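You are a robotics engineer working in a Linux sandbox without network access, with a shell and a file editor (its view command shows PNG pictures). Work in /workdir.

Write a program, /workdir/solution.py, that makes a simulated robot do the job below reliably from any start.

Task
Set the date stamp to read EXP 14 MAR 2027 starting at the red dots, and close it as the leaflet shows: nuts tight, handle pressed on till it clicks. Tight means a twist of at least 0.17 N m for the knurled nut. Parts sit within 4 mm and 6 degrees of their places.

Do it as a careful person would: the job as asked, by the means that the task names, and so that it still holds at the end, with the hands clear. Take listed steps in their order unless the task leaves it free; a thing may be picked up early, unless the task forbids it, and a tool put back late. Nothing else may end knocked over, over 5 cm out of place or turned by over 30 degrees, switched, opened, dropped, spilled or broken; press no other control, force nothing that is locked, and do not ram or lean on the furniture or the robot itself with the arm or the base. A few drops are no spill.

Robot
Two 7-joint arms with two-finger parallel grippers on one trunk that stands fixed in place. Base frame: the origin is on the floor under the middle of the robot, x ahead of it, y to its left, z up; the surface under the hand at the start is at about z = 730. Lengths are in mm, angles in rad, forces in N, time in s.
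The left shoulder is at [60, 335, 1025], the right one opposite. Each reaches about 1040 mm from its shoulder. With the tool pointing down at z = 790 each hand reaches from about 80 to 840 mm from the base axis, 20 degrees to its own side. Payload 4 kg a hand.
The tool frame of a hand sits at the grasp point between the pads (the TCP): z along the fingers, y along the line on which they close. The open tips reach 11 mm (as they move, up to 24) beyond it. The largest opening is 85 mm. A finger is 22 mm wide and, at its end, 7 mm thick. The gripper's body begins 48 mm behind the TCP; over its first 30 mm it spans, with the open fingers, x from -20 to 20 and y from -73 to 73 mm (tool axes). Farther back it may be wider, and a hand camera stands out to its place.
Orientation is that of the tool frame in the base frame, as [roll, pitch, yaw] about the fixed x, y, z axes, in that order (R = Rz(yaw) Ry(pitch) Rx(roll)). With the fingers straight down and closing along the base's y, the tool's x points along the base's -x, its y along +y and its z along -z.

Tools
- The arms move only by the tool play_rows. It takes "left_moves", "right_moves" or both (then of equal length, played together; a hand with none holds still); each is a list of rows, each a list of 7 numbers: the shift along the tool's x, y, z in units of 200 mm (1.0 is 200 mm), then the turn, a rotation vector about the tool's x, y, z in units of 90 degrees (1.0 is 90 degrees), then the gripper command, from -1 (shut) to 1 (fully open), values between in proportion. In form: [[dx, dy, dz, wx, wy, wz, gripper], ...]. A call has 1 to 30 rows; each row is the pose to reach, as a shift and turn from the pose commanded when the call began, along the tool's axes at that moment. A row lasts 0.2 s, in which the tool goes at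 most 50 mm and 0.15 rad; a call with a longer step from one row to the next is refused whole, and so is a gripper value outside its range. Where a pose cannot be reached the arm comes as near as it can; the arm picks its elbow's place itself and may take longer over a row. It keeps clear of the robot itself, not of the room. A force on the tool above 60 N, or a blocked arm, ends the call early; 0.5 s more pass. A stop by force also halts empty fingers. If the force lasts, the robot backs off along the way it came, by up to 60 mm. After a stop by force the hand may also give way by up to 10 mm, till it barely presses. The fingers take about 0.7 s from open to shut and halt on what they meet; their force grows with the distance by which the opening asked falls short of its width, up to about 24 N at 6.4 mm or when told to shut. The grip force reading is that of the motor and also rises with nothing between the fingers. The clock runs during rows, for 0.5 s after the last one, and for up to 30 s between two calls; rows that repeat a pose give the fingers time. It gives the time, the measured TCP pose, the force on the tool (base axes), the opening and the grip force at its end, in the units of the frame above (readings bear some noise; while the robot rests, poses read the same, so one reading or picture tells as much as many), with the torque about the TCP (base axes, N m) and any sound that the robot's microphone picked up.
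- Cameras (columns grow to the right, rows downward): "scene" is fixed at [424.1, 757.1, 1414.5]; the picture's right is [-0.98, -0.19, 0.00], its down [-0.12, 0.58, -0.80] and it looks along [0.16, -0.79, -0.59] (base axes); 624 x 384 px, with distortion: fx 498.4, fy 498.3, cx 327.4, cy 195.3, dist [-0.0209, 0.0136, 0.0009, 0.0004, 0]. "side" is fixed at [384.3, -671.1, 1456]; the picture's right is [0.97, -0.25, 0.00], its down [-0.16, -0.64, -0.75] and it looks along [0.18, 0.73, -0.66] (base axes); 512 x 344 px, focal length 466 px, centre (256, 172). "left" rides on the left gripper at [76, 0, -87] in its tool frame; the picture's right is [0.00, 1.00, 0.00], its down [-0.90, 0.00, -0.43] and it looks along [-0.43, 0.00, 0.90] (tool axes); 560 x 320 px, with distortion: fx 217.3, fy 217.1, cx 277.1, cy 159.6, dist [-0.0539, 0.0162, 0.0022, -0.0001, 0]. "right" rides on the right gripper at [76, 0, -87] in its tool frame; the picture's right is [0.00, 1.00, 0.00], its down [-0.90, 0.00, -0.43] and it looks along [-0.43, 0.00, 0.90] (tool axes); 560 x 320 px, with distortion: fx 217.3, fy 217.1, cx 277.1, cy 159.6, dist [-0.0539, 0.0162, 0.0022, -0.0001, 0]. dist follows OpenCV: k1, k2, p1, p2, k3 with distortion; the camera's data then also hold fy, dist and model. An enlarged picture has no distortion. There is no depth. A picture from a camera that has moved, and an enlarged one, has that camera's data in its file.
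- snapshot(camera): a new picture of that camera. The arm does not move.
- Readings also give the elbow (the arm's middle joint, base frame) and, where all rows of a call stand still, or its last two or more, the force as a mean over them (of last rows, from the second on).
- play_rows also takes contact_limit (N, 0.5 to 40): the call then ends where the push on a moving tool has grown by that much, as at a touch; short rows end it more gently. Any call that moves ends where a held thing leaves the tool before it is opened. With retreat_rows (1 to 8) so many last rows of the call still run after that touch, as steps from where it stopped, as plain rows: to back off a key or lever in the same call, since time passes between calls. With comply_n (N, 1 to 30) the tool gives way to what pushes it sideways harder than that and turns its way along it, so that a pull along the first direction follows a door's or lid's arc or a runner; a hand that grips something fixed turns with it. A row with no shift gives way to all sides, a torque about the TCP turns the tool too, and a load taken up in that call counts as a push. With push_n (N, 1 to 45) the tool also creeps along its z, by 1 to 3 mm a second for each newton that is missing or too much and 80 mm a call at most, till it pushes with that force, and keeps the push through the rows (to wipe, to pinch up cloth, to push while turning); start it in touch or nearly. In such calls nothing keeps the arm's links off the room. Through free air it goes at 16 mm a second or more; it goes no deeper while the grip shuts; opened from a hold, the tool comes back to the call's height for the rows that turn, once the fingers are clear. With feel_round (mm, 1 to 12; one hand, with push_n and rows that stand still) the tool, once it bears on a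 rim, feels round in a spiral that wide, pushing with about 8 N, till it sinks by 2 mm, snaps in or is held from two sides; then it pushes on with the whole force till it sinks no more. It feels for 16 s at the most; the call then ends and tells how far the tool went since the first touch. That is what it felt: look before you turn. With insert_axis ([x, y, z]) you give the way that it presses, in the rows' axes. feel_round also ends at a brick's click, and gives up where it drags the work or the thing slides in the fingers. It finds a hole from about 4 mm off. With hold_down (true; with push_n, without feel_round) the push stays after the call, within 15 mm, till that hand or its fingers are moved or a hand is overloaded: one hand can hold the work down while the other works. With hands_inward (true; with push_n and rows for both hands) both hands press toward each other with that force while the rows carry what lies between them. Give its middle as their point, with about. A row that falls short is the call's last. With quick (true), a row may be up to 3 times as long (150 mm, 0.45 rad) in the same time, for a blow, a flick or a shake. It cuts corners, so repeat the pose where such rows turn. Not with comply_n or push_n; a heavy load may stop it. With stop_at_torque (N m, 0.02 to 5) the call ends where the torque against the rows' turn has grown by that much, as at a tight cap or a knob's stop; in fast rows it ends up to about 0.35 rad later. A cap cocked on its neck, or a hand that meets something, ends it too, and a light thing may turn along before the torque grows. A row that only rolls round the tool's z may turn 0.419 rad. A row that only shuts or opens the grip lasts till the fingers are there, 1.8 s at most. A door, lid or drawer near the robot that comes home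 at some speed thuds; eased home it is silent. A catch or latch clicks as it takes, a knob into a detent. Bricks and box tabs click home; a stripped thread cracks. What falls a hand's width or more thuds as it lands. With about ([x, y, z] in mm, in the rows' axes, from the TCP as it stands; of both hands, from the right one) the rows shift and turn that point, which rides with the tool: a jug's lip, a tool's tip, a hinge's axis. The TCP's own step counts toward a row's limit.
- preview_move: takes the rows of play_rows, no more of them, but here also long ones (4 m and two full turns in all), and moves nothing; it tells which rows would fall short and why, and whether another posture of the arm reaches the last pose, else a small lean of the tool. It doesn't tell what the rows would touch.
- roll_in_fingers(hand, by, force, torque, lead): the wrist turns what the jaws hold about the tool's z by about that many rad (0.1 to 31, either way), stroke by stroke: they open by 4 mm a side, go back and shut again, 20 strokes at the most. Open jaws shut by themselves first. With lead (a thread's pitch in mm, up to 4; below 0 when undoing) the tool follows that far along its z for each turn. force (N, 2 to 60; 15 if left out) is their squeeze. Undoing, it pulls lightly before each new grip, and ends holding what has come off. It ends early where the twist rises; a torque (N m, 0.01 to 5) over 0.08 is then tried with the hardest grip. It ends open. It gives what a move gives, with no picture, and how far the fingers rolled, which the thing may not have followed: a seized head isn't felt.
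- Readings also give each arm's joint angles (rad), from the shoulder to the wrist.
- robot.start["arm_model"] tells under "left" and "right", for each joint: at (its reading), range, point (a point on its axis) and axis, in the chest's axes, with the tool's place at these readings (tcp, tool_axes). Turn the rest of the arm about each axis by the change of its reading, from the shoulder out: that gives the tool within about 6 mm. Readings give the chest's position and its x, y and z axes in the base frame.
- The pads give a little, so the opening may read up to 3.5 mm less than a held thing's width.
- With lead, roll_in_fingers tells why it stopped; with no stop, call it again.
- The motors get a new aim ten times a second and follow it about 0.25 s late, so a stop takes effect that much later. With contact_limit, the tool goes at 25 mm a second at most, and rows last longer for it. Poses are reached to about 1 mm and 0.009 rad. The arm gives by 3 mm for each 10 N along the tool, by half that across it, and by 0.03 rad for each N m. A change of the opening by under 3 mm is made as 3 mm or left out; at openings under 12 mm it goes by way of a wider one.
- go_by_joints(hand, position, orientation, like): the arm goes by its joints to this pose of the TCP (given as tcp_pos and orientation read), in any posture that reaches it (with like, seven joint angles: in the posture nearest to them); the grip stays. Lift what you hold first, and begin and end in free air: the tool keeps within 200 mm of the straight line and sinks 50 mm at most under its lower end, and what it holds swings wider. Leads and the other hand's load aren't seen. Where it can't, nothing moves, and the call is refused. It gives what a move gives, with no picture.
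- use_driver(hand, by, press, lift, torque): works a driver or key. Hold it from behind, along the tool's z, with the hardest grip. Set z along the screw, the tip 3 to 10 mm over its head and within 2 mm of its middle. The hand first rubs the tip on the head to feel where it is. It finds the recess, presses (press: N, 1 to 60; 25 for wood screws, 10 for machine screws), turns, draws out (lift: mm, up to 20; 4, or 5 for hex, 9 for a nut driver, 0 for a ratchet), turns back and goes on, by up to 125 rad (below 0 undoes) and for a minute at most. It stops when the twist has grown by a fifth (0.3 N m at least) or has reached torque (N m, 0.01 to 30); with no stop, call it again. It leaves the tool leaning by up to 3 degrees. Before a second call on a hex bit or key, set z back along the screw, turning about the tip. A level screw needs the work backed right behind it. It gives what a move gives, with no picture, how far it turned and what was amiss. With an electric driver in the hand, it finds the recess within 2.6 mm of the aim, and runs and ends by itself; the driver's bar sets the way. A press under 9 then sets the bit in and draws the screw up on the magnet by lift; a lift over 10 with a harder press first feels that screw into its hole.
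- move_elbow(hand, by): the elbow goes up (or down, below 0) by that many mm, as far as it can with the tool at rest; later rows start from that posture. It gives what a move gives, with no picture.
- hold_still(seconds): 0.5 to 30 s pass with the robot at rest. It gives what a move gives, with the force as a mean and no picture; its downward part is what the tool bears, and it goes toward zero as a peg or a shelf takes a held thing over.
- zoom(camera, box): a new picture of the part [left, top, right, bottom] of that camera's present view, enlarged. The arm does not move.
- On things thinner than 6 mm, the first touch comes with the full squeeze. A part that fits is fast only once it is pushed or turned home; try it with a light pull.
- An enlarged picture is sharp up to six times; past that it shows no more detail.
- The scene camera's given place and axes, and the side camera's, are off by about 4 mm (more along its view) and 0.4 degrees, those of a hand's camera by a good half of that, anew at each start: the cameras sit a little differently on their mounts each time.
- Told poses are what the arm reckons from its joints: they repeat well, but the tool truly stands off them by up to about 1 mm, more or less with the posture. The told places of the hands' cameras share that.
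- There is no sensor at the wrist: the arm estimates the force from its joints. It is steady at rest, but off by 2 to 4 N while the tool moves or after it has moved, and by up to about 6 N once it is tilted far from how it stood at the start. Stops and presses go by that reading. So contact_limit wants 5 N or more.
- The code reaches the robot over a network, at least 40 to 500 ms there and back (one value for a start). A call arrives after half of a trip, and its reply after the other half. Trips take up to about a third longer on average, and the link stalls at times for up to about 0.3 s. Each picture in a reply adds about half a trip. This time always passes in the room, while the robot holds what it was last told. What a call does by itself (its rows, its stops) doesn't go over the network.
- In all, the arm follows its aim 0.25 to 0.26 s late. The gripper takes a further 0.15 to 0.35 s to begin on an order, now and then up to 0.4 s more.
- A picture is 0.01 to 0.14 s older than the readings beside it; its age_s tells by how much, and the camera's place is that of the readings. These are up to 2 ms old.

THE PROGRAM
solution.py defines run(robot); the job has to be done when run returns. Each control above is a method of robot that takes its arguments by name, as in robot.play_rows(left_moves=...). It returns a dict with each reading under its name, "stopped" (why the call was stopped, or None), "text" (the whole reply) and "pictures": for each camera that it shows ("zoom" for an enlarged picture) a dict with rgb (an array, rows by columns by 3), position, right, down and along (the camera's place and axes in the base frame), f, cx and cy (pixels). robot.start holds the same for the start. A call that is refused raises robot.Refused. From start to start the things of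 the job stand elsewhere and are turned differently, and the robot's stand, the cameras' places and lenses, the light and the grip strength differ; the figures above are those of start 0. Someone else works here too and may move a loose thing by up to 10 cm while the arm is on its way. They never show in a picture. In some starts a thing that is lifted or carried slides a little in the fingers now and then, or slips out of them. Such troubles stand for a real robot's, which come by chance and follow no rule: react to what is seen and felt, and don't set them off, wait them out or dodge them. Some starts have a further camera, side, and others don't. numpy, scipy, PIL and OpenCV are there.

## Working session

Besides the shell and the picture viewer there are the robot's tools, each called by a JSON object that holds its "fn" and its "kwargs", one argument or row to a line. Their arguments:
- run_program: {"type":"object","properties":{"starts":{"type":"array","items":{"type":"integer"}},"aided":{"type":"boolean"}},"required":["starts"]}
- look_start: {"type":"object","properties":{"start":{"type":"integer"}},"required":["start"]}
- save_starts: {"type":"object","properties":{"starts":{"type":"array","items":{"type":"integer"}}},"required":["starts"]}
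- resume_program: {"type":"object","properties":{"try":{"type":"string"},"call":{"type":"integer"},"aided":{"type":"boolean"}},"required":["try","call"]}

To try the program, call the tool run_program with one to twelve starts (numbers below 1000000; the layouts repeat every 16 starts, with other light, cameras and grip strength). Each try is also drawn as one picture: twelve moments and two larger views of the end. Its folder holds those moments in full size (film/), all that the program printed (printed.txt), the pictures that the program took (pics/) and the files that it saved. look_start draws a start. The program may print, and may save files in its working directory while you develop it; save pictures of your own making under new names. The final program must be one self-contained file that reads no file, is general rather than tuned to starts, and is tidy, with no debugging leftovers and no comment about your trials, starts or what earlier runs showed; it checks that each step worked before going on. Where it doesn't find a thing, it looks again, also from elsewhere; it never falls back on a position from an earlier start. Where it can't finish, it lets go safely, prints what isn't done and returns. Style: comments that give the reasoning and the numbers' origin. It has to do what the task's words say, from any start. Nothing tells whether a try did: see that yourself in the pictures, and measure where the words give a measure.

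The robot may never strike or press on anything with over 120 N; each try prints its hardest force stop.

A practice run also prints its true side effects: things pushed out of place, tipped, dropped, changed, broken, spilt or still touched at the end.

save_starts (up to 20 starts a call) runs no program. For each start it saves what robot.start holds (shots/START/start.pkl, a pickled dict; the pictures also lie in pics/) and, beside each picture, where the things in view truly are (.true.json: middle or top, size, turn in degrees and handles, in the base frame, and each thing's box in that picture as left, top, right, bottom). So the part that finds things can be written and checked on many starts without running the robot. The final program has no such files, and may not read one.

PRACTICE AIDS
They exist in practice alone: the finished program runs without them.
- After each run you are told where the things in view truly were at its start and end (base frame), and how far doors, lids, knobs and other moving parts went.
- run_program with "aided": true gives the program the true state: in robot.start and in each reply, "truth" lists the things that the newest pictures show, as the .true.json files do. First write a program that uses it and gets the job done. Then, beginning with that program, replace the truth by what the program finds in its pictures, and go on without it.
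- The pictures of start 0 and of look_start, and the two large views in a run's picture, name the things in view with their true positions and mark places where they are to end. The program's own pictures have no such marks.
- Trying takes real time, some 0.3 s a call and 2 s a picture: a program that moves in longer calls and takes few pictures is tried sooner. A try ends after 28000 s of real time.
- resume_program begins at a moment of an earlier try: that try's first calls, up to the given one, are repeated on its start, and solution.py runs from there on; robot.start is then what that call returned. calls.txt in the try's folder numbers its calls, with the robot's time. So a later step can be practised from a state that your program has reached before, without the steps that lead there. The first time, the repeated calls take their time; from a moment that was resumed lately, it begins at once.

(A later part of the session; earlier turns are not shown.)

```bash
cd /workdir; cat src/40_picture.py src/45_fitting.py src/50_finding.py
```

```text
# ---------------------------------------------------------------- pictures

def ramp(value, low, high):
    """-1 at low, 1 at high, straight in between."""
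    return np.clip(2 * (value - low) / (high - low) - 1, -1, 1)


class Picture:
    """An enlarged (so undistorted) picture from a hand's camera."""

    def __init__(self, data, arm):
        self.arm, self.tool, self.opening = arm, arm.now, arm.width
        self.told = pose(Rotation.from_matrix(np.array([data["right"], data["down"], data["along"]]).T).as_matrix(),
                         data["position"])
        self.f, self.centre = data["f"], np.array([data["cx"], data["cy"]])
        self.rgb = cv2.GaussianBlur(data["rgb"].astype(np.float32), (0, 0), 0.9)
        self.size = np.array(self.rgb.shape[1::-1])

    @property
    def camera(self):
        return self.told @ self.arm.mount

    def pixels(self, points):
        seen = carry(inv(self.camera), points)
        return self.centre + self.f * seen[..., :2] / np.maximum(seen[..., 2:], 1)

    def point(self, pixels, z):
        """Where the rays through these pixels meet the height z."""
        rays = np.insert((pixels - self.centre) / self.f, 2, 1, axis=-1) @ self.camera[:3, :3].T
        return at(self.camera) + rays * (z - self.camera[2, 3]) / np.minimum(rays[..., 2:], -1e-3)

    def scale(self, point):
        """Pixels per mm at a point."""
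        return self.f / carry(inv(self.camera), point)[..., 2]

    def inside(self, points, margin=3):
        pixels = self.pixels(points)
        return ((pixels > margin) & (pixels < self.size - margin)).all(-1)

    def shows(self, points, margin=3):
        """Which points lie in the picture and above the fingers, which rise from its lower edge."""
        x, _, z = np.moveaxis(carry(inv(self.tool), points) - CAMERA, -1, 0)
        return self.inside(points, margin) & (-x < 0.53 * z)      # the tips' corners stand at 0.58

    @staticmethod
    def sample(image, pixels):
        flat = pixels.reshape(-1, pixels.shape[-2], 2).astype(np.float32)
        values = cv2.remap(image, flat[..., 0], flat[..., 1], cv2.INTER_LINEAR, borderMode=cv2.BORDER_CONSTANT)
        return values.reshape(pixels.shape[:-1] + image.shape[2:])

    @cached_property
    def tones(self):
        """Redness, blueness and brightness as logarithms against the green mat, which takes out the
        camera's colour cast and exposure. The mat is the greenest large area."""
        r, g, b = np.moveaxis(np.log(self.rgb + 4), -1, 0)
        tones = np.dstack([r - g, b - g, g])
        lit = tones[::4, ::4][g[::4, ::4] > np.log(30)]
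        other = lit[:, :2].max(1)
        mat = np.median(lit[other <= np.percentile(other, 8)], 0)
        for _ in range(4):
            mat = np.median(lit[np.abs(lit - mat)[:, :2].sum(1) < 0.12], 0)
        return tones - mat

    def hidden(self, points, boxes):
        """Which points have one of these boxes in the 45 mm between them and the camera."""
        sight = points[:, None] + unit(at(self.camera) - points)[:, None] * np.arange(3, 46, 3)[:, None]
        return np.any([(box.distance(sight) < 1).any(1) for box in boxes] + [np.zeros(len(points), bool)], 0)

    def match(self, edges, t, reach, hiders):
        """For the edge points in view (rows of place and direction), the strongest colour step across
        each, within reach mm. Returns the points, the pixels found and the way across in mm per pixel."""
        points = carry(t, edges[:, :3])
        keep = self.inside(points, 6) & ~self.hidden(points, hiders)
        keep[keep] = self.free[tuple(self.pixels(points[keep]).astype(int).T[::-1])]
        if not keep.any():
            return np.zeros((0, 3)), np.zeros((0, 2)), np.zeros((0, 2))
        edges, scale, pixels = edges[keep], self.scale(points[keep]), self.pixels(points[keep])
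        along = unit(self.pixels(carry(t, edges[:, :3] + 0.1 * edges[:, 3:])) - pixels)
        across = along[:, ::-1] * (1, -1)
        far = np.ceil(max(2, reach * scale.mean())) + 1
        steps = np.arange(-far, far + 0.1, 0.5)
        lines = pixels[:, None] + steps[:, None] * across[:, None]
        colours = sum(self.sample(self.rgb, lines + k * along[:, None]) for k in (-1.5, 0, 1.5))
        rise = np.linalg.norm(colours[:, 2:] - colours[:, :-2], axis=2)
        peak = np.clip(rise.argmax(1), 1, len(steps) - 4)
        before, top, after = (rise[np.arange(len(peak)), peak + k] for k in (-1, 0, 1))
        between = np.clip((before - after) / np.minimum(2 * (before - 2 * top + after), -1e-6), -1, 1)
        return edges[:, :3], pixels + (steps[peak + 1] + between / 2)[:, None] * across, across / scale[:, None]

    @cached_property
    def votes(self):
        """For each colour, how well each pixel fits it, from -1 to 1. The ramps lie between the clusters
        of (redness, blueness): mat (0, 0), greys (0.26, 0.1), wood (0.41, -0.3), brass (0.47, -0.8),
        red (1.4, -0.05) and the mat through the plate (0.03, 0.055)."""
        red, blue, light = np.moveaxis(self.tones, -1, 0)
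        least = np.minimum.reduce
        grey = least([ramp(red, 0.08, 0.2), ramp(red, 0.5, 0.38), ramp(blue, -0.12, 0)])
        white = ramp(self.rgb.min(2), 170, 200)           # so bright that the camera cuts off its colour
        glare = least([ramp(light, 0.45, 0.65), ramp(blue, 0, -0.2)])
        glass = ramp(cv2.GaussianBlur(blue, (0, 0), 1), 0.005, 0.05)
        return self.free * np.array([
            least([ramp(red, 0.2, 0.08), -white]),
            least([ramp(blue, -0.05, -0.2), ramp(blue, -0.7, -0.5), ramp(red, 0.15, 0.3), ramp(red, 0.8, 0.6)]),
            least([np.maximum(ramp(blue, -0.35, -0.6), glare), ramp(red, 0.85, 0.65)]),
            least([ramp(red, 0.5, 0.85), ramp(blue + 0.2 * red, -0.06, 0.04)]),       # not orange
            least([grey, ramp(light, 0.05, -0.2)]),
            np.maximum(grey, white), glass], np.float32)

    def outline(self, boxes, margin=0.0):
        """The pixels that these boxes cover."""
        mask = np.zeros(self.size[::-1], np.uint8)
        for box in boxes:
            corners = carry(box.pose, shell(-box.half - margin, box.half + margin, 40))
            corners = corners[carry(inv(self.camera), corners)[:, 2] > 10]       # those in front of the lens
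            if len(corners) > 2:
                cv2.fillConvexPoly(mask, cv2.convexHull(np.rint(self.pixels(corners)).astype(np.int32)), 1)
        return mask > 0

    @cached_property
    def free(self):
        """The pixels that the hand's own fingers leave free."""
        return ~self.outline([Box(self.tool @ side, *box, margin) for side in (np.eye(4), turn(Z, np.pi))
                              for box, margin in zip(finger_boxes(self.opening), (0.5, 1.5, 4, 4))])

    def overlap(self, skin, poses, votes):
        """For each pose of a skin, the sum of the votes over the pixels it covers, and their number."""
        local = inv(self.camera) @ poses
        turned = local[:, :3, :3].transpose(0, 2, 1)
        points = skin[:, :3] @ turned + local[:, None, :3, 3]
        area = np.maximum(0, -((skin[:, 3:6] @ turned) * points).sum(-1)) * self.f ** 2 / points[..., 2] ** 3
        pixels = self.centre + self.f * points[..., :2] / points[..., 2:]
        area *= ((pixels > 0) & (pixels < self.size - 1)).all(-1)
        pixels[..., 1] += skin[:, 6] * self.size[1]        # the colours' maps are read as one tall picture
        return (area * self.sample(votes.reshape(-1, self.size[0]), pixels)).sum(1), area.sum(1)

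    def brightness(self, point):
        """The picture in grey, as soft at this point as the label sheets are (0.5 mm)."""
        return cv2.GaussianBlur(self.rgb.mean(2), (0, 0), np.sqrt(max(0.1, (0.5 * self.scale(point)) ** 2 - 1.5)))


# ---------------------------------------------------------------- fitting models to pictures
# Each fit starts from a guess and varies it by a shift and a rotation vector about the guess's origin.
# spread gives the six likely sizes of that change (0 holds one fixed), along the given axes.

def varied(guess, axes, changes):
    """The guess under one change of six numbers, or under each of many."""
    changes = np.asarray(changes, float)
    result = np.broadcast_to(guess, changes.shape[:-1] + (4, 4)).copy()
    result[..., :3, :3] = Rotation.from_rotvec(changes[..., 3:] @ axes.T).as_matrix() @ guess[:3, :3]
    result[..., :3, 3] += changes[..., :3] @ axes.T
    return result


def fit_edges(pictures, edges, guess, spread, reaches, axes=np.eye(3), hiders=(), calibrate=None):
    """Lay a model's edges on the pictures' colour edges, looking ever less far (reaches, mm) for them.
    If calibrate is an arm, the mount of its camera is fitted too.
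    Returns the pose and the share of the edges in view that fit; chance alone gives a quarter."""
    spread = np.r_[spread, MOUNT_ERROR if calibrate else []]
    mount = six(calibrate.mount) / MOUNT_ERROR if calibrate else []
    x = np.r_[np.zeros(6), mount]

    def misses(x):
        if calibrate:
            calibrate.mount = nudge((x * spread)[6:])
        t = varied(guess, axes, (x * spread)[:6])
        return np.concatenate([((picture.pixels(carry(t, points)) - found) * across).sum(1)
                               for picture, points, found, across in matches])

    for reach in reaches:
        now = varied(guess, axes, (x * spread)[:6])
        matches = [(picture, *picture.match(edges, now, reach, hiders)) for picture in pictures]
        if sum(len(match[1]) for match in matches) < 12:
            return guess, 0.0
        # Stray matches are levelled off. Neighbouring points share their error, so each counts as 2 mm off.
        soft = max(0.16, reach / 4)
        x = least_squares(lambda x: np.r_[np.arctan(misses(x) / soft) * soft / 2, x], x, max_nfev=15).x
    fitted = varied(guess, axes, (x * spread)[:6])
    matches = [(picture, *picture.match(edges, fitted, 1.5, hiders)) for picture in pictures]
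    return fitted, np.mean(np.abs(misses(x)) < 0.45)


def standard(values):
    values = values - values.mean(-1, keepdims=True)
    return values / np.maximum(np.linalg.norm(values, axis=-1, keepdims=True), 1e-3)


def evened(sheet):
    """A label's cells against the paper round them, which takes out the fingers' shadows.
    The rim is left out, as it blends with whatever is next to the block."""
    return standard((sheet / (cv2.blur(cv2.dilate(sheet, np.ones((5, 5))), (3, 3)) + 1e-3))[1:-1, 1:-1].ravel())


def fit_label(pictures, kind, guess, spread, axes=np.eye(3)):
    """Lay a block's label on the pictures. Returns the block's pose and the mean correlation."""
    spread, label = np.array(spread, float), evened(kind.label)
    images = [picture.brightness(at(guess)) for picture in pictures]

    def misses(x):
        points = carry(varied(guess, axes, x * spread), kind.label_points).reshape(*kind.label.shape, 3)
        return np.concatenate([evened(picture.sample(image, picture.pixels(points))) - label
                               for picture, image in zip(pictures, images)])

    x = np.zeros(6)
    for step in (0.25, 0.15, 0.1, 0.05, 0.05, 0.03, 0.03, 0.02):     # Gauss-Newton with ever finer differences
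        slope = np.array([misses(x + step * e) - misses(x - step * e) for e in np.eye(6)[spread > 0]]) / (2 * step)
        free = x[spread > 0]
        x[spread > 0] -= np.linalg.solve(slope @ slope.T + 1e-3 * np.eye(len(free)), slope @ misses(x) + 1e-3 * free)
    return varied(guess, axes, x * spread), 1 - (misses(x) ** 2).sum() / (2 * len(pictures))


def climb(score, guess, spread, axes, rounds, count=96):
    """The pose that scores most. Each round tries many poses and narrows down on the best twelve."""
    random = np.random.default_rng(0)
    middle, scatter = np.zeros(6), np.diag(spread)
    for _ in range(rounds):
        tries = middle + random.standard_normal((count, len(scatter))) @ scatter
        best = tries[np.argsort(score(varied(guess, axes, tries)))[-12:]]
        middle, scatter = best.mean(0), np.vstack([(best - middle) / np.sqrt(12) * 0.85, 0.3 * scatter])
    return varied(guess, axes, middle)


def fit_skin(views, skin, guess, spread, axes=np.eye(3), rounds=10):
    """Move a skin to where it gathers the most votes; views are pairs of a picture and its votes.
    Returns the pose, its votes and their mean."""
    t = climb(lambda poses: sum(picture.overlap(skin, poses, votes)[0] for picture, votes in views),
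              guess, spread, axes, rounds)
    total, area = sum(np.ravel(picture.overlap(skin, t[None], votes)) for picture, votes in views)
    return t, total, total / max(area, 1)


def refit(pictures, kind, guess, spread, axes=np.eye(3)):
    """A part's exact pose near a guess, as a Thing, or None if the pictures do not show it there."""
    spread = np.array(spread, float)
    if kind.label is not None:
        t, match = fit_label(pictures, kind, guess, spread / 2, axes)
        if match < 0.85:      # too far off for that: search more widely first
            picture, label = pictures[0], standard(kind.label.ravel())
            image = picture.brightness(at(guess))
            t = climb(lambda poses: standard(picture.sample(image, picture.pixels(
                kind.label_points @ poses[:, :3, :3].transpose(0, 2, 1) + poses[:, None, :3, 3]))) @ label,
                guess, 1.5 * spread, axes, 6, 800)
            t, match = fit_label(pictures, kind, t, spread / 2, axes)
        return Thing(kind, t, match) if match > 0.8 else None
    views = [(picture, picture.votes) for picture in pictures]
    t, _, match = fit_skin(views, kind.skin, guess, spread, axes, 14)
    if kind.edges is None or lean(guess) > 0.6:
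        return Thing(kind, t, match) if match > 0.25 else None
    # mirror-like brass, the dark nut and the clear plate show their edges better than their colours
    t, share = max((fit_edges(pictures, kind.edges, start, spread, reaches, axes)
                    for start, reaches in product((guess, t), ((3.5, 2, 1, 0.7), (1.5, 1, 0.7)))), key=lambda fit: fit[1])
    return Thing(kind, t, share) if share > 0.42 else None


# ---------------------------------------------------------------- finding things

FLAT = (1, 1, 0, 0, 0, 1)             # a standing thing shifts sideways and turns about the vertical


def patches(picture, mask, z, least, most):
    """The middles at height z of the connected patches of a mask that are least to most mm^2 large."""
    count, _, stats, middles = cv2.connectedComponentsWithStats(mask.astype(np.uint8))
    points = picture.point(middles[1:count], z)
    areas = stats[1:count, cv2.CC_STAT_AREA] / picture.scale(points) ** 2
    order = np.argsort(-areas)
    return points[order][(least < areas[order]) & (areas[order] < most)]


def find_frame(picture, z):
    """The frame's pose, tried in every direction from each red spot, or None."""
    poses = np.array([shift(*spot) @ turn(Z, rad(angle)) @ shift(94, side)
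                      for spot in patches(picture, picture.votes[RED] > 0, z, 20, 260)
                      for angle in range(0, 360, 4) for side in (-12, 12)])
    if len(poses):
        votes, _ = picture.overlap(FRAME_SKIN, poses, picture.votes)
        t, _, match = fit_skin([(picture, picture.votes)], FRAME_SKIN, poses[votes.argmax()], (4, 4, 0, 0, 0, 0.04))
        if match > 0.45:
            return t
    return None


@lru_cache(maxsize=None)
def label_bank():
    """Every label at every turn of 5 degrees on 37 x 37 mm: (name, turn), pattern and the cells it covers."""
    keys, patterns, masks = [], [], []
    for name, label in LABELS.items():
        for angle in range(0, 360, 5):
            middle = (np.array(label.shape[::-1]) - 1) / 2
            warp = cv2.getRotationMatrix2D(tuple(middle), angle, 1)
            warp[:, 2] += 18 - middle
            mask = cv2.warpAffine(np.ones_like(label), warp, (37, 37)).ravel() > 0.7
            pattern = cv2.warpAffine(label, warp, (37, 37), borderMode=cv2.BORDER_REPLICATE).ravel()
            pattern = (pattern - pattern[mask].mean()) * mask
            keys.append((name, rad(angle)))
            patterns.append(unit(pattern))
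            masks.append(mask)
    return keys, np.array(patterns, np.float32), np.array(masks, np.float32)


def label_guesses(picture, frame):
    """Where labels may face up: for each place, the three best guesses of kind and pose."""
    top = frame @ shift(z=BOARD + 33)
    corners = carry(inv(top), picture.point(picture.size * np.array([(0, 0), (0, 1), (1, 0), (1, 1)]), top[2, 3]))
    low, high = np.maximum(corners.min(0)[:2], SEARCHED[0]), np.minimum(corners.max(0)[:2], SEARCHED[1])
    if (high - low).min() < 30:
        return
    # the picture as from straight above, 1 mm to a cell
    x, y = np.meshgrid(np.arange(low[0] - 18, high[0] + 18), np.arange(high[1] + 18, low[1] - 18, -1))
    points = carry(top, np.dstack([x, y, 0 * x]))
    image = picture.sample(picture.brightness(points[len(x) // 2, x.shape[1] // 2]), picture.pixels(points))
    # only where thin dark strokes lie on something bright is it worth comparing
    paper = cv2.morphologyEx(image, cv2.MORPH_CLOSE, np.ones((6, 6)))
    ink = cv2.blur(paper - image, (11, 11)) / (cv2.blur(paper, (11, 11)) + 10)
    grey = cv2.blur(picture.sample(picture.votes[GREY], picture.pixels(points)), (9, 9))
    printed = picture.sample(picture.outline([leaflet(frame)]).astype(np.float32), picture.pixels(points)) > 0
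    rows, columns = np.nonzero(((ink > 0.12) & (grey > 0.5) & picture.shows(points) & ~printed)[18:-18, 18:-18])
    if not len(rows):
        return
    keys, patterns, masks = label_bank()
    windows = np.lib.stride_tricks.sliding_window_view(image, (37, 37))[rows, columns].reshape(len(rows), -1)
    strength = np.sqrt(np.maximum(windows ** 2 @ masks.T - (windows @ masks.T) ** 2 / masks.sum(1), 1e3))
    scores, places = windows @ patterns.T / strength, points[rows + 18, columns + 18]
    while scores.max() > 0.55:
        near = np.linalg.norm(places - places[scores.max(1).argmax()], axis=1)
        guesses = []
        for _ in range(3):
            row, k = np.unravel_index(np.where(near[:, None] < 9, scores, 0).argmax(), scores.shape)
            name, angle = keys[k]
            guesses.append((BLOCKS[name], shift(*places[row] - 16.5 * Z) @ turn(Z, heading(frame) + angle)))
            scores[np.ix_(near < 9, [key[0] == name and np.cos(key[1] - angle) > 0.8 for key in keys])] = 0
        scores[near < 11] = 0
        yield guesses


def showing(pictures, kind, t):
    """Whether the pictures together show the whole of a part."""
    return np.any([picture.shows(carry(t, kind.balls[:, :3])) for picture in pictures], 0).all()


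def find_blocks(pictures, frame):
    """The blocks whose labels face up."""
    found = []
    for picture in pictures:
        for guesses in label_guesses(picture, frame):
            t = guesses[0][1]
            if any(gap(t, thing.pose) < 11 for thing in found) or not showing([picture], *guesses[0]):
                continue
            # a block beside the board stands lower, so farther along the line of sight
            lower = picture.point(picture.pixels(at(t) + 16.5 * Z), frame[2, 3] + TABLE + 33) - 16.5 * Z
            drop = shift(*lower - at(t)) if floor(frame, lower) < frame[2, 3] + BOARD else np.eye(4)
            fits = [(kind, *fit_label([picture], kind, drop @ guess, (1, 1, 0, 0, 0, 0.07))) for kind, guess in guesses]
            kind, t, match = max(fits, key=lambda fit: fit[2])
            if match > 0.85 and not any(gap(t, thing.pose) < 11 for thing in found):
                found.append(Thing(kind, t, match))
    return found


def find_things(pictures, frame, known):
    """All loose things that these pictures show, but for those known to be there."""
    found = [thing for thing in find_blocks(pictures, frame) if all(gap(thing.pose, old.pose) > 8 for old in known)]
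    views = []
    for picture in pictures:
        ground = picture.point(np.indices(picture.size).T, frame[2, 3] + BOARD)
        place = carry(inv(frame), ground)[..., :2]
        searched = ((SEARCHED[0] < place) & (place < SEARCHED[1])).all(-1) & picture.shows(ground, 0)
        views.append((picture, picture.votes * (searched & ~picture.outline(stamp_frame(frame) + [leaflet(frame)], 1.5))))
        views[-1][1][GLASS] *= on_board(frame, ground)        # the grey table is bluer than the mat, too

    def explain(thing):
        """A thing's pixels have no say about any other."""
        for picture, votes in views:
            votes[:, picture.outline(thing.boxes(), 1.5)] = 0

    for thing in found + known:
        explain(thing)
    for colour, kinds, least, most in ((RED, [HANDLE], 500, 3000), (BRASS, [WEDGE], 100, 1200), (DARK, [NUT], 170, 1100),
                                       (WOOD, TIPPED, 130, 1800), (GLASS, [PLATE], 1500, 9000)):
        for picture, votes in views:
            mask = cv2.morphologyEx((votes[colour] > 0).astype(np.uint8), cv2.MORPH_OPEN, np.ones((3, 3)))
            for point in patches(picture, mask, frame[2, 3] + BOARD + kinds[0].half.min(), least, most):
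                if all(gap(shift(*point), thing.pose) > 12 for thing in found):
                    thing = fit_part(views, frame, kinds, point)
                    if thing:
                        found.append(thing)
                        explain(thing)
    return found


def fit_part(views, frame, kinds, point):
    """The part of one of these kinds, lying in whichever way, that best explains the patch at a point."""
    views = [view for view in views if view[0].shows(point + kinds[0].half[0] * np.array([X, -X, Y, -Y])).any()]
    if not views:
        return None
    fits = []
    for kind in kinds:
        size = kind.half.max()
        for rest in kind.rests:
            poses = np.array([shift(*point[:2], floor(frame, point)) @ turn(Z, rad(angle)) @ rest
                              for angle in range(0, 360, 10)])
            votes = sum(picture.overlap(kind.skin, poses, votes)[0] for picture, votes in views)
            guess, spread = poses[votes.argmax()], (size / 3, min(size / 3, 8), 0, 0, 0, min(0.15, 8 / size))
            fits.append((kind, *fit_skin(views, kind.skin, guess, spread, level(guess @ inv(rest))[:3, :3], 7)))
    # shadows and reflections blur the outline, so a nut or wedge counts as tipped only if that fits clearly better
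    kind, t, _, _ = max(fits, key=lambda fit: fit[2] * (1.4 if fit[0].edges is not None and lean(fit[1]) < 0.1 else 1))
    if not showing([picture for picture, _ in views], kind, t):
        return None
    t, _, match = fit_skin(views, kind.skin, t, (1.5, 1.5, 0, 0, 0, 1.5 / kind.half.max()))
    return Thing(kind, t, match) if match > 0.2 else None
```

```bash
cd /workdir; cat src/60_grasps.py src/70_bench.py
```

```text
# ---------------------------------------------------------------- grasps

class Grasp:
    """The tool's pose in a part's axes, the width between the pads and how well they cover the part (to 1).
    fits: whether the part can go into the stamp in this grasp."""

    def __init__(self, t, width, cover, fits):
        self.pose, self.width, self.cover, self.fits = t, width, cover, fits


@lru_cache(maxsize=None)
def grasps(kind):
    """The grasps of a kind: from all round each closing line, more or less deep and off the middle."""
    result, itself = [], Thing(kind, np.eye(4)).boxes()
    angles = [0, 180] + [sign * angle for angle in (4, 10, 20, 30, 45, 60, 75, 90, 105, 120, 135, 150) for sign in (1, -1)]
    for side, (spin, width, low, high) in enumerate(kind.sides):
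        touch, is_line, tip = cells(low, high, 1), low[0] == high[0], fingertip(width)
        for flip, angle, aside, deep in product((0,) if len(kind.spins) > 1 else (0, 180), angles,
                                                (0, -5.5, 5.5), (-5, -2, 1, 3.5, 7, 12)):
            t = shift(*touch.mean(0)) @ aimed(flip, angle) @ shift(aside, 0, deep - tip)
            x, _, z = carry(inv(t), touch).T
            # 10 mm of a line or 200 mm^2 of a face under the pad hold a part well
            cover = min(1, np.sum((np.abs(x) < 11) & (z < tip - 0.5)) / (10 if is_line else 200))
            fits = side == 0 and abs(angle) <= kind.slant and not (is_line and aside)
            t = turn(Z, rad(spin)) @ t
            if cover > 0.55 and clearance(moved(t, hand_balls(width + 4)), itself) > 0.5:
                result.append(Grasp(t, width, cover - abs(aside) / 50, fits))
    return result


def tool_lean(t):
    """Angle between the fingers and straight down."""
    return np.pi - lean(t)


def usable(kind, t):
    """The grasps of a part at this pose that close level and come from above, the best first."""
    return usable_with(kind, tuple(t[2, :3].round(3)))


@lru_cache(maxsize=256)
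def usable_with(kind, up):
    leans = {grasp: np.arccos(np.clip(-grasp.pose[:3, 2] @ up, -1, 1)) for grasp in grasps(kind)
             if abs(grasp.pose[:3, 1] @ up) < 0.2}
    return sorted((grasp for grasp in leans if leans[grasp] < rad(57)), key=lambda grasp: 2 * leans[grasp] - grasp.cover)


def backed(t, by):
    return t @ shift(z=-by)


def hover(tool):
    """Where the hand waits before it takes a part and after it has left one."""
    return raised(backed(tool, 20), LIFT - 20)


def reach_for(arm, kind, grasp, t, boxes, gaps, lift=LIFT):
    """A tool pose from which this arm takes or leaves a part at pose t in this grasp without touching
    any of the boxes, and the opening to come or go with (gaps: the room beside the pads to try); or None."""
    spins = kind.spins if lean(t) < 0.3 else kind.spins[::max(1, len(kind.spins) // 2)]
    tools = [tool for tool in t @ spins @ grasp.pose if arm.stretch(raised(tool, lift)) < REACH]
    # the last joint has most room when the camera is on the side away from the shoulder
    tools.sort(key=lambda tool: -tool[:2, 0] @ (at(tool) - arm.shoulder)[:2])
    near = [box for box in boxes if box.distance(at(t)) < 160]
    for tool in tools:
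        if clearance(moved(tool, hand_balls(grasp.width)), near) < 0:
            if tool_lean(tool) > 0.1 and clearance(moved(tool, hand_balls(grasp.width)), near[:1]) < 0:
                return None           # it is the table that is in the way, and no other turn helps
            continue
        for opening in grasp.width + 2 * np.array(gaps):
            swept = np.vstack([moved(place, hand_balls(opening)) for place in
                               (tool, backed(tool, 10), backed(tool, 20), raised(tool, 15))])
            if clearance(swept, near) >= 0:
                postures = [arm.posture(place) for place in (tool, raised(tool, lift), raised(hover(tool), lift - LIFT))]
                if all(joints is not None for joints in postures) and clearance(arm.outline(postures[0], opening, False), boxes) >= 0:
                    return tool, opening
                break
    return None


# ---------------------------------------------------------------- moving about and looking

class Bench:
    """The two arms and what is known of the work: the frame, the loose things and those fitted."""

    def __init__(self, robot):
        self.link = Link(robot)
        self.arms = [Arm(self.link, "left"), Arm(self.link, "right")]
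        self.active = None            # one arm works at a time while the other waits in its parking place
        self.frame = None
        self.things, self.fitted = [], []

    def room(self):
        """What the whole arm has to keep clear of."""
        if self.frame is not None:
            return [Box(self.frame, (-1500, WALL, -800), (1500, WALL + 200, 1200)), leaflet(self.frame, 6),
                    Box(np.eye(4), (-200, -450, 0), (140, 450, 1080))]                 # the robot's own trunk
        # nothing is seen yet: stay above the leaflet's height, and go out no farther than to park or turn round
        left, right = (max(540, abs(arm.start[1, 3]) + 170) for arm in self.arms)
        return [Box(np.eye(4), *corners) for corners in (((150, -900, 0), (1500, 900, START_HEIGHT + 280)),
                                                         ((-500, left, 0), (1500, 1500, 2000)),
                                                         ((-500, -1500, 0), (1500, -right, 2000)))]

    def obstacles(self, but=None, margin=2.5):
        """What the fingers have to keep clear of, the table first."""
        return [Box(self.frame, (-700, -500, -200), (700, 600, TABLE + 1.5)),
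                Box(self.frame, (*BOARD_SIZE[0], TABLE), (*BOARD_SIZE[1], BOARD + 1.5)),
                *stamp_frame(self.frame, 1.5), *self.room(),
                *(box for thing in self.fitted for box in thing.boxes()),
                *(box for thing in self.things if thing is not but for box in thing.boxes(margin))]

    def skyline(self):
        """What to stay above on the way: the height of a standing block anywhere, and all that is taller."""
        if self.frame is None:
            return self.room()
        top = self.frame[2, 3] + BOARD + 38
        return [Box(np.eye(4), (100, -900, 0), (1500, 900, top)), *self.room(),
                *(box for box in stamp_frame(self.frame, 5)[1:3]),
                *(box for thing in self.things + self.fitted for box in thing.boxes(4)
                  if carry(box.pose, shell(-box.half, box.half, 1e3))[:, 2].max() > top)]

    def parking(self, arm):
        return shift(370, arm.side * 400, START_HEIGHT + 440) @ aimed(180 + arm.side * 10, 0)

    def park(self, arm):
        self.travel(arm, self.parking(arm))
        self.active = None

    def travel(self, arm, goal):
        """Go to a pose in free air by the joints, over higher poses where the direct way is not clear."""
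        if self.active not in (None, arm):
            self.park(self.active)
        self.active = arm
        boxes, start = self.skyline(), arm.read("joint angles")

        def above(t, by):
            """Higher, and nearer to the shoulder as far as the reach wants it."""
            inward = unit((arm.shoulder - at(t)) * (1, 1, 0))
            return next((higher for back in range(0, 200, 20)
                         if arm.stretch(higher := shift(*back * inward + by * Z) @ t) < REACH - 10), t)

        def room(joints):
            return clearance(arm.outline(joints, arm.width), boxes)

        def clear(a, b):
            least = min(0, room(a) - 1, room(b) - 1)      # the ends have been checked against the things themselves
            return all(room(joints) >= least for joints in np.linspace(a, b, int(np.abs(b - a).max() / 0.06) + 2))

        up, over = above(arm.now, 50), above(goal, 50)
        high, high_over = above(arm.now, 150), above(goal, 150)
        for route in ([], [up], [over], [up, over], [high, high_over], [up, high, self.parking(arm), high_over, over]):
            postures = [arm.posture(t) for t in route + [goal]]
            if any(joints is None for joints in postures) or any(room(joints) < 0 for joints in postures[:-1]):
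                continue
            if all(map(clear, [start] + postures, postures)):
                try:
                    for t, joints in zip(route + [goal], postures):
                        arm.swing(t, joints)
                    return
                except self.link.robot.Refused as refusal:
                    self.link.log("refused", refusal)  #DBG
                    start = arm.read("joint angles")
        raise Blocked(f"no clear way for the {arm.name} arm")

    def go_look(self, point, distance, arm=None, yaw=0, tilt=15):
        """Bring a camera to this distance from a point, as nearly as can be with the given tilt and yaw
        (from facing away from the shoulder); at tilt 15 it looks straight down. Returns the arm."""
        views = []
        for other, turned, tilted, farther in product([arm] if arm else self.arms, range(-150, 180, 30),
                                                      range(-5, 60, 10), (0, 60)):
            away = np.degrees(np.arctan2(*(point - other.shoulder)[1::-1]))
            axes = aimed(30 * round(away / 30) + 180 + turned, tilted)
            sight = carry(axes, (-np.sin(rad(15)), 0, np.cos(rad(15))))      # the middle of the view above the fingers
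            t = shift(*point - (distance + farther) * sight - carry(axes, CAMERA)) @ axes
            cost = abs(tilted - tilt) + abs(turned - yaw) / 6 + farther / 4 + 14 * (self.active not in (None, other))
            views.append((cost + other.stretch(t) / 1000, other, t))
        for _, other, t in sorted(views, key=lambda view: view[0]):
            joints = other.posture(t, REACH - 10)
            if joints is not None and clearance(other.outline(joints, other.width), self.skyline()) > 5:
                try:
                    self.travel(other, t)
                    return other
                except Blocked:
                    continue
        raise Trouble("a place on the board cannot be looked at")

    def find_frame(self):
        """Find the frame, then learn from several views of it how each hand's camera really sits."""
        for arm in self.arms:
            arm.slide((0, 0, START_HEIGHT + 420 - arm.now[2, 3]), 40)
        for arm in self.arms:
            self.park(arm)
        for x, y in ((640, 0), (640, 220), (640, -220), (450, 0)):
            point = np.array([x, y, START_HEIGHT + 30])
            picture = self.go_look(point, 460, tilt=25).picture(point, 430)
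            self.frame = find_frame(picture, point[2])
            if self.frame is not None:
                break
        else:
            raise Trouble("the stamp's frame was not found")
        for arm in sorted(self.arms, key=lambda arm: arm is not self.active):
            pictures = []
            # opposite turns tell the camera's offset from the frame's place, opposite tilts tell the heights
            for distance, yaw, tilt in ((200, -90, 45), (290, -30, 15), (170, 30, 15), (200, 90, 45)):
                self.go_look(at(self.frame), distance, arm, yaw, tilt)
                pictures += [arm.picture(carry(self.frame, (x, 0, 10)), span) for x, span in ((0, 170), (-85, 85), (85, 85))]
            for picture in pictures[::3]:
                self.link.log("cal", at(picture.tool).round(), np.degrees([heading(picture.tool), tool_lean(picture.tool)]).round())  #DBG
            self.frame, share = fit_edges(pictures, FRAME_EDGES, self.frame, (5, 5, 8, 0, 0, 0.05),
                                          (6, 5, 3, 2, 1, 1, 0.7), calibrate=arm)
            self.link.log("frame", arm.name, at(self.frame).round(2), np.degrees(heading(self.frame)).round(2), share, (six(arm.mount) * (1, 1, 1, 1e3, 1e3, 1e3)).round(2))  #DBG
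            if share < 0.5:
                raise Trouble(f"the frame does not look as it should to the {arm.name} camera")

    def take_stock(self, pictures):
        """Bring the list of loose things up to date with these pictures."""
        found = find_things(pictures, self.frame, self.fitted)

        def gone(old):
            votes, area = sum(np.ravel(picture.overlap(old.kind.skin, old.pose[None], picture.votes)) for picture in pictures)
            return (any(gap(old.pose, new.pose) < 12 for new in found)
                    or showing(pictures, old.kind, old.pose) and votes < -0.3 * area)

        self.things = [old for old in self.things if not gone(old)] + found
        self.link.log("stock", *[f"{t.kind.name}{at(t.pose).round().astype(int).tolist()}/{np.degrees(lean(t.pose)):.0f}:{t.match:.2f}" for t in found])  #DBG
        return found

    def survey(self, places):
        """Look down on each of these places (x, y in the frame's axes) that is not yet well seen."""
        pictures = []
        for place in places:
            point = carry(self.frame, (*place, 0))
            patch = point + shell((-75, -75, 0), (75, 75, 0), 75)
            if not pictures or not np.any([picture.shows(patch) for picture in pictures], 0).all():
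                pictures.append(self.go_look(point, 340).picture(point, 230))
        self.take_stock(pictures)

    def survey_board(self, offset=0):
        rows = [[(x + offset, y + offset / 2) for y in (-150, -25, 100)] for x in (-270, -135, 0, 135, 270)]
        places = [place for k, row in enumerate(rows) for place in row[::(-1) ** k]]
        self.survey(places if gap(self.frame @ shift(-100), self.arms[self.active is self.arms[1]].now)
                    < gap(self.frame @ shift(100), self.arms[self.active is self.arms[1]].now) else places[::-1])
```

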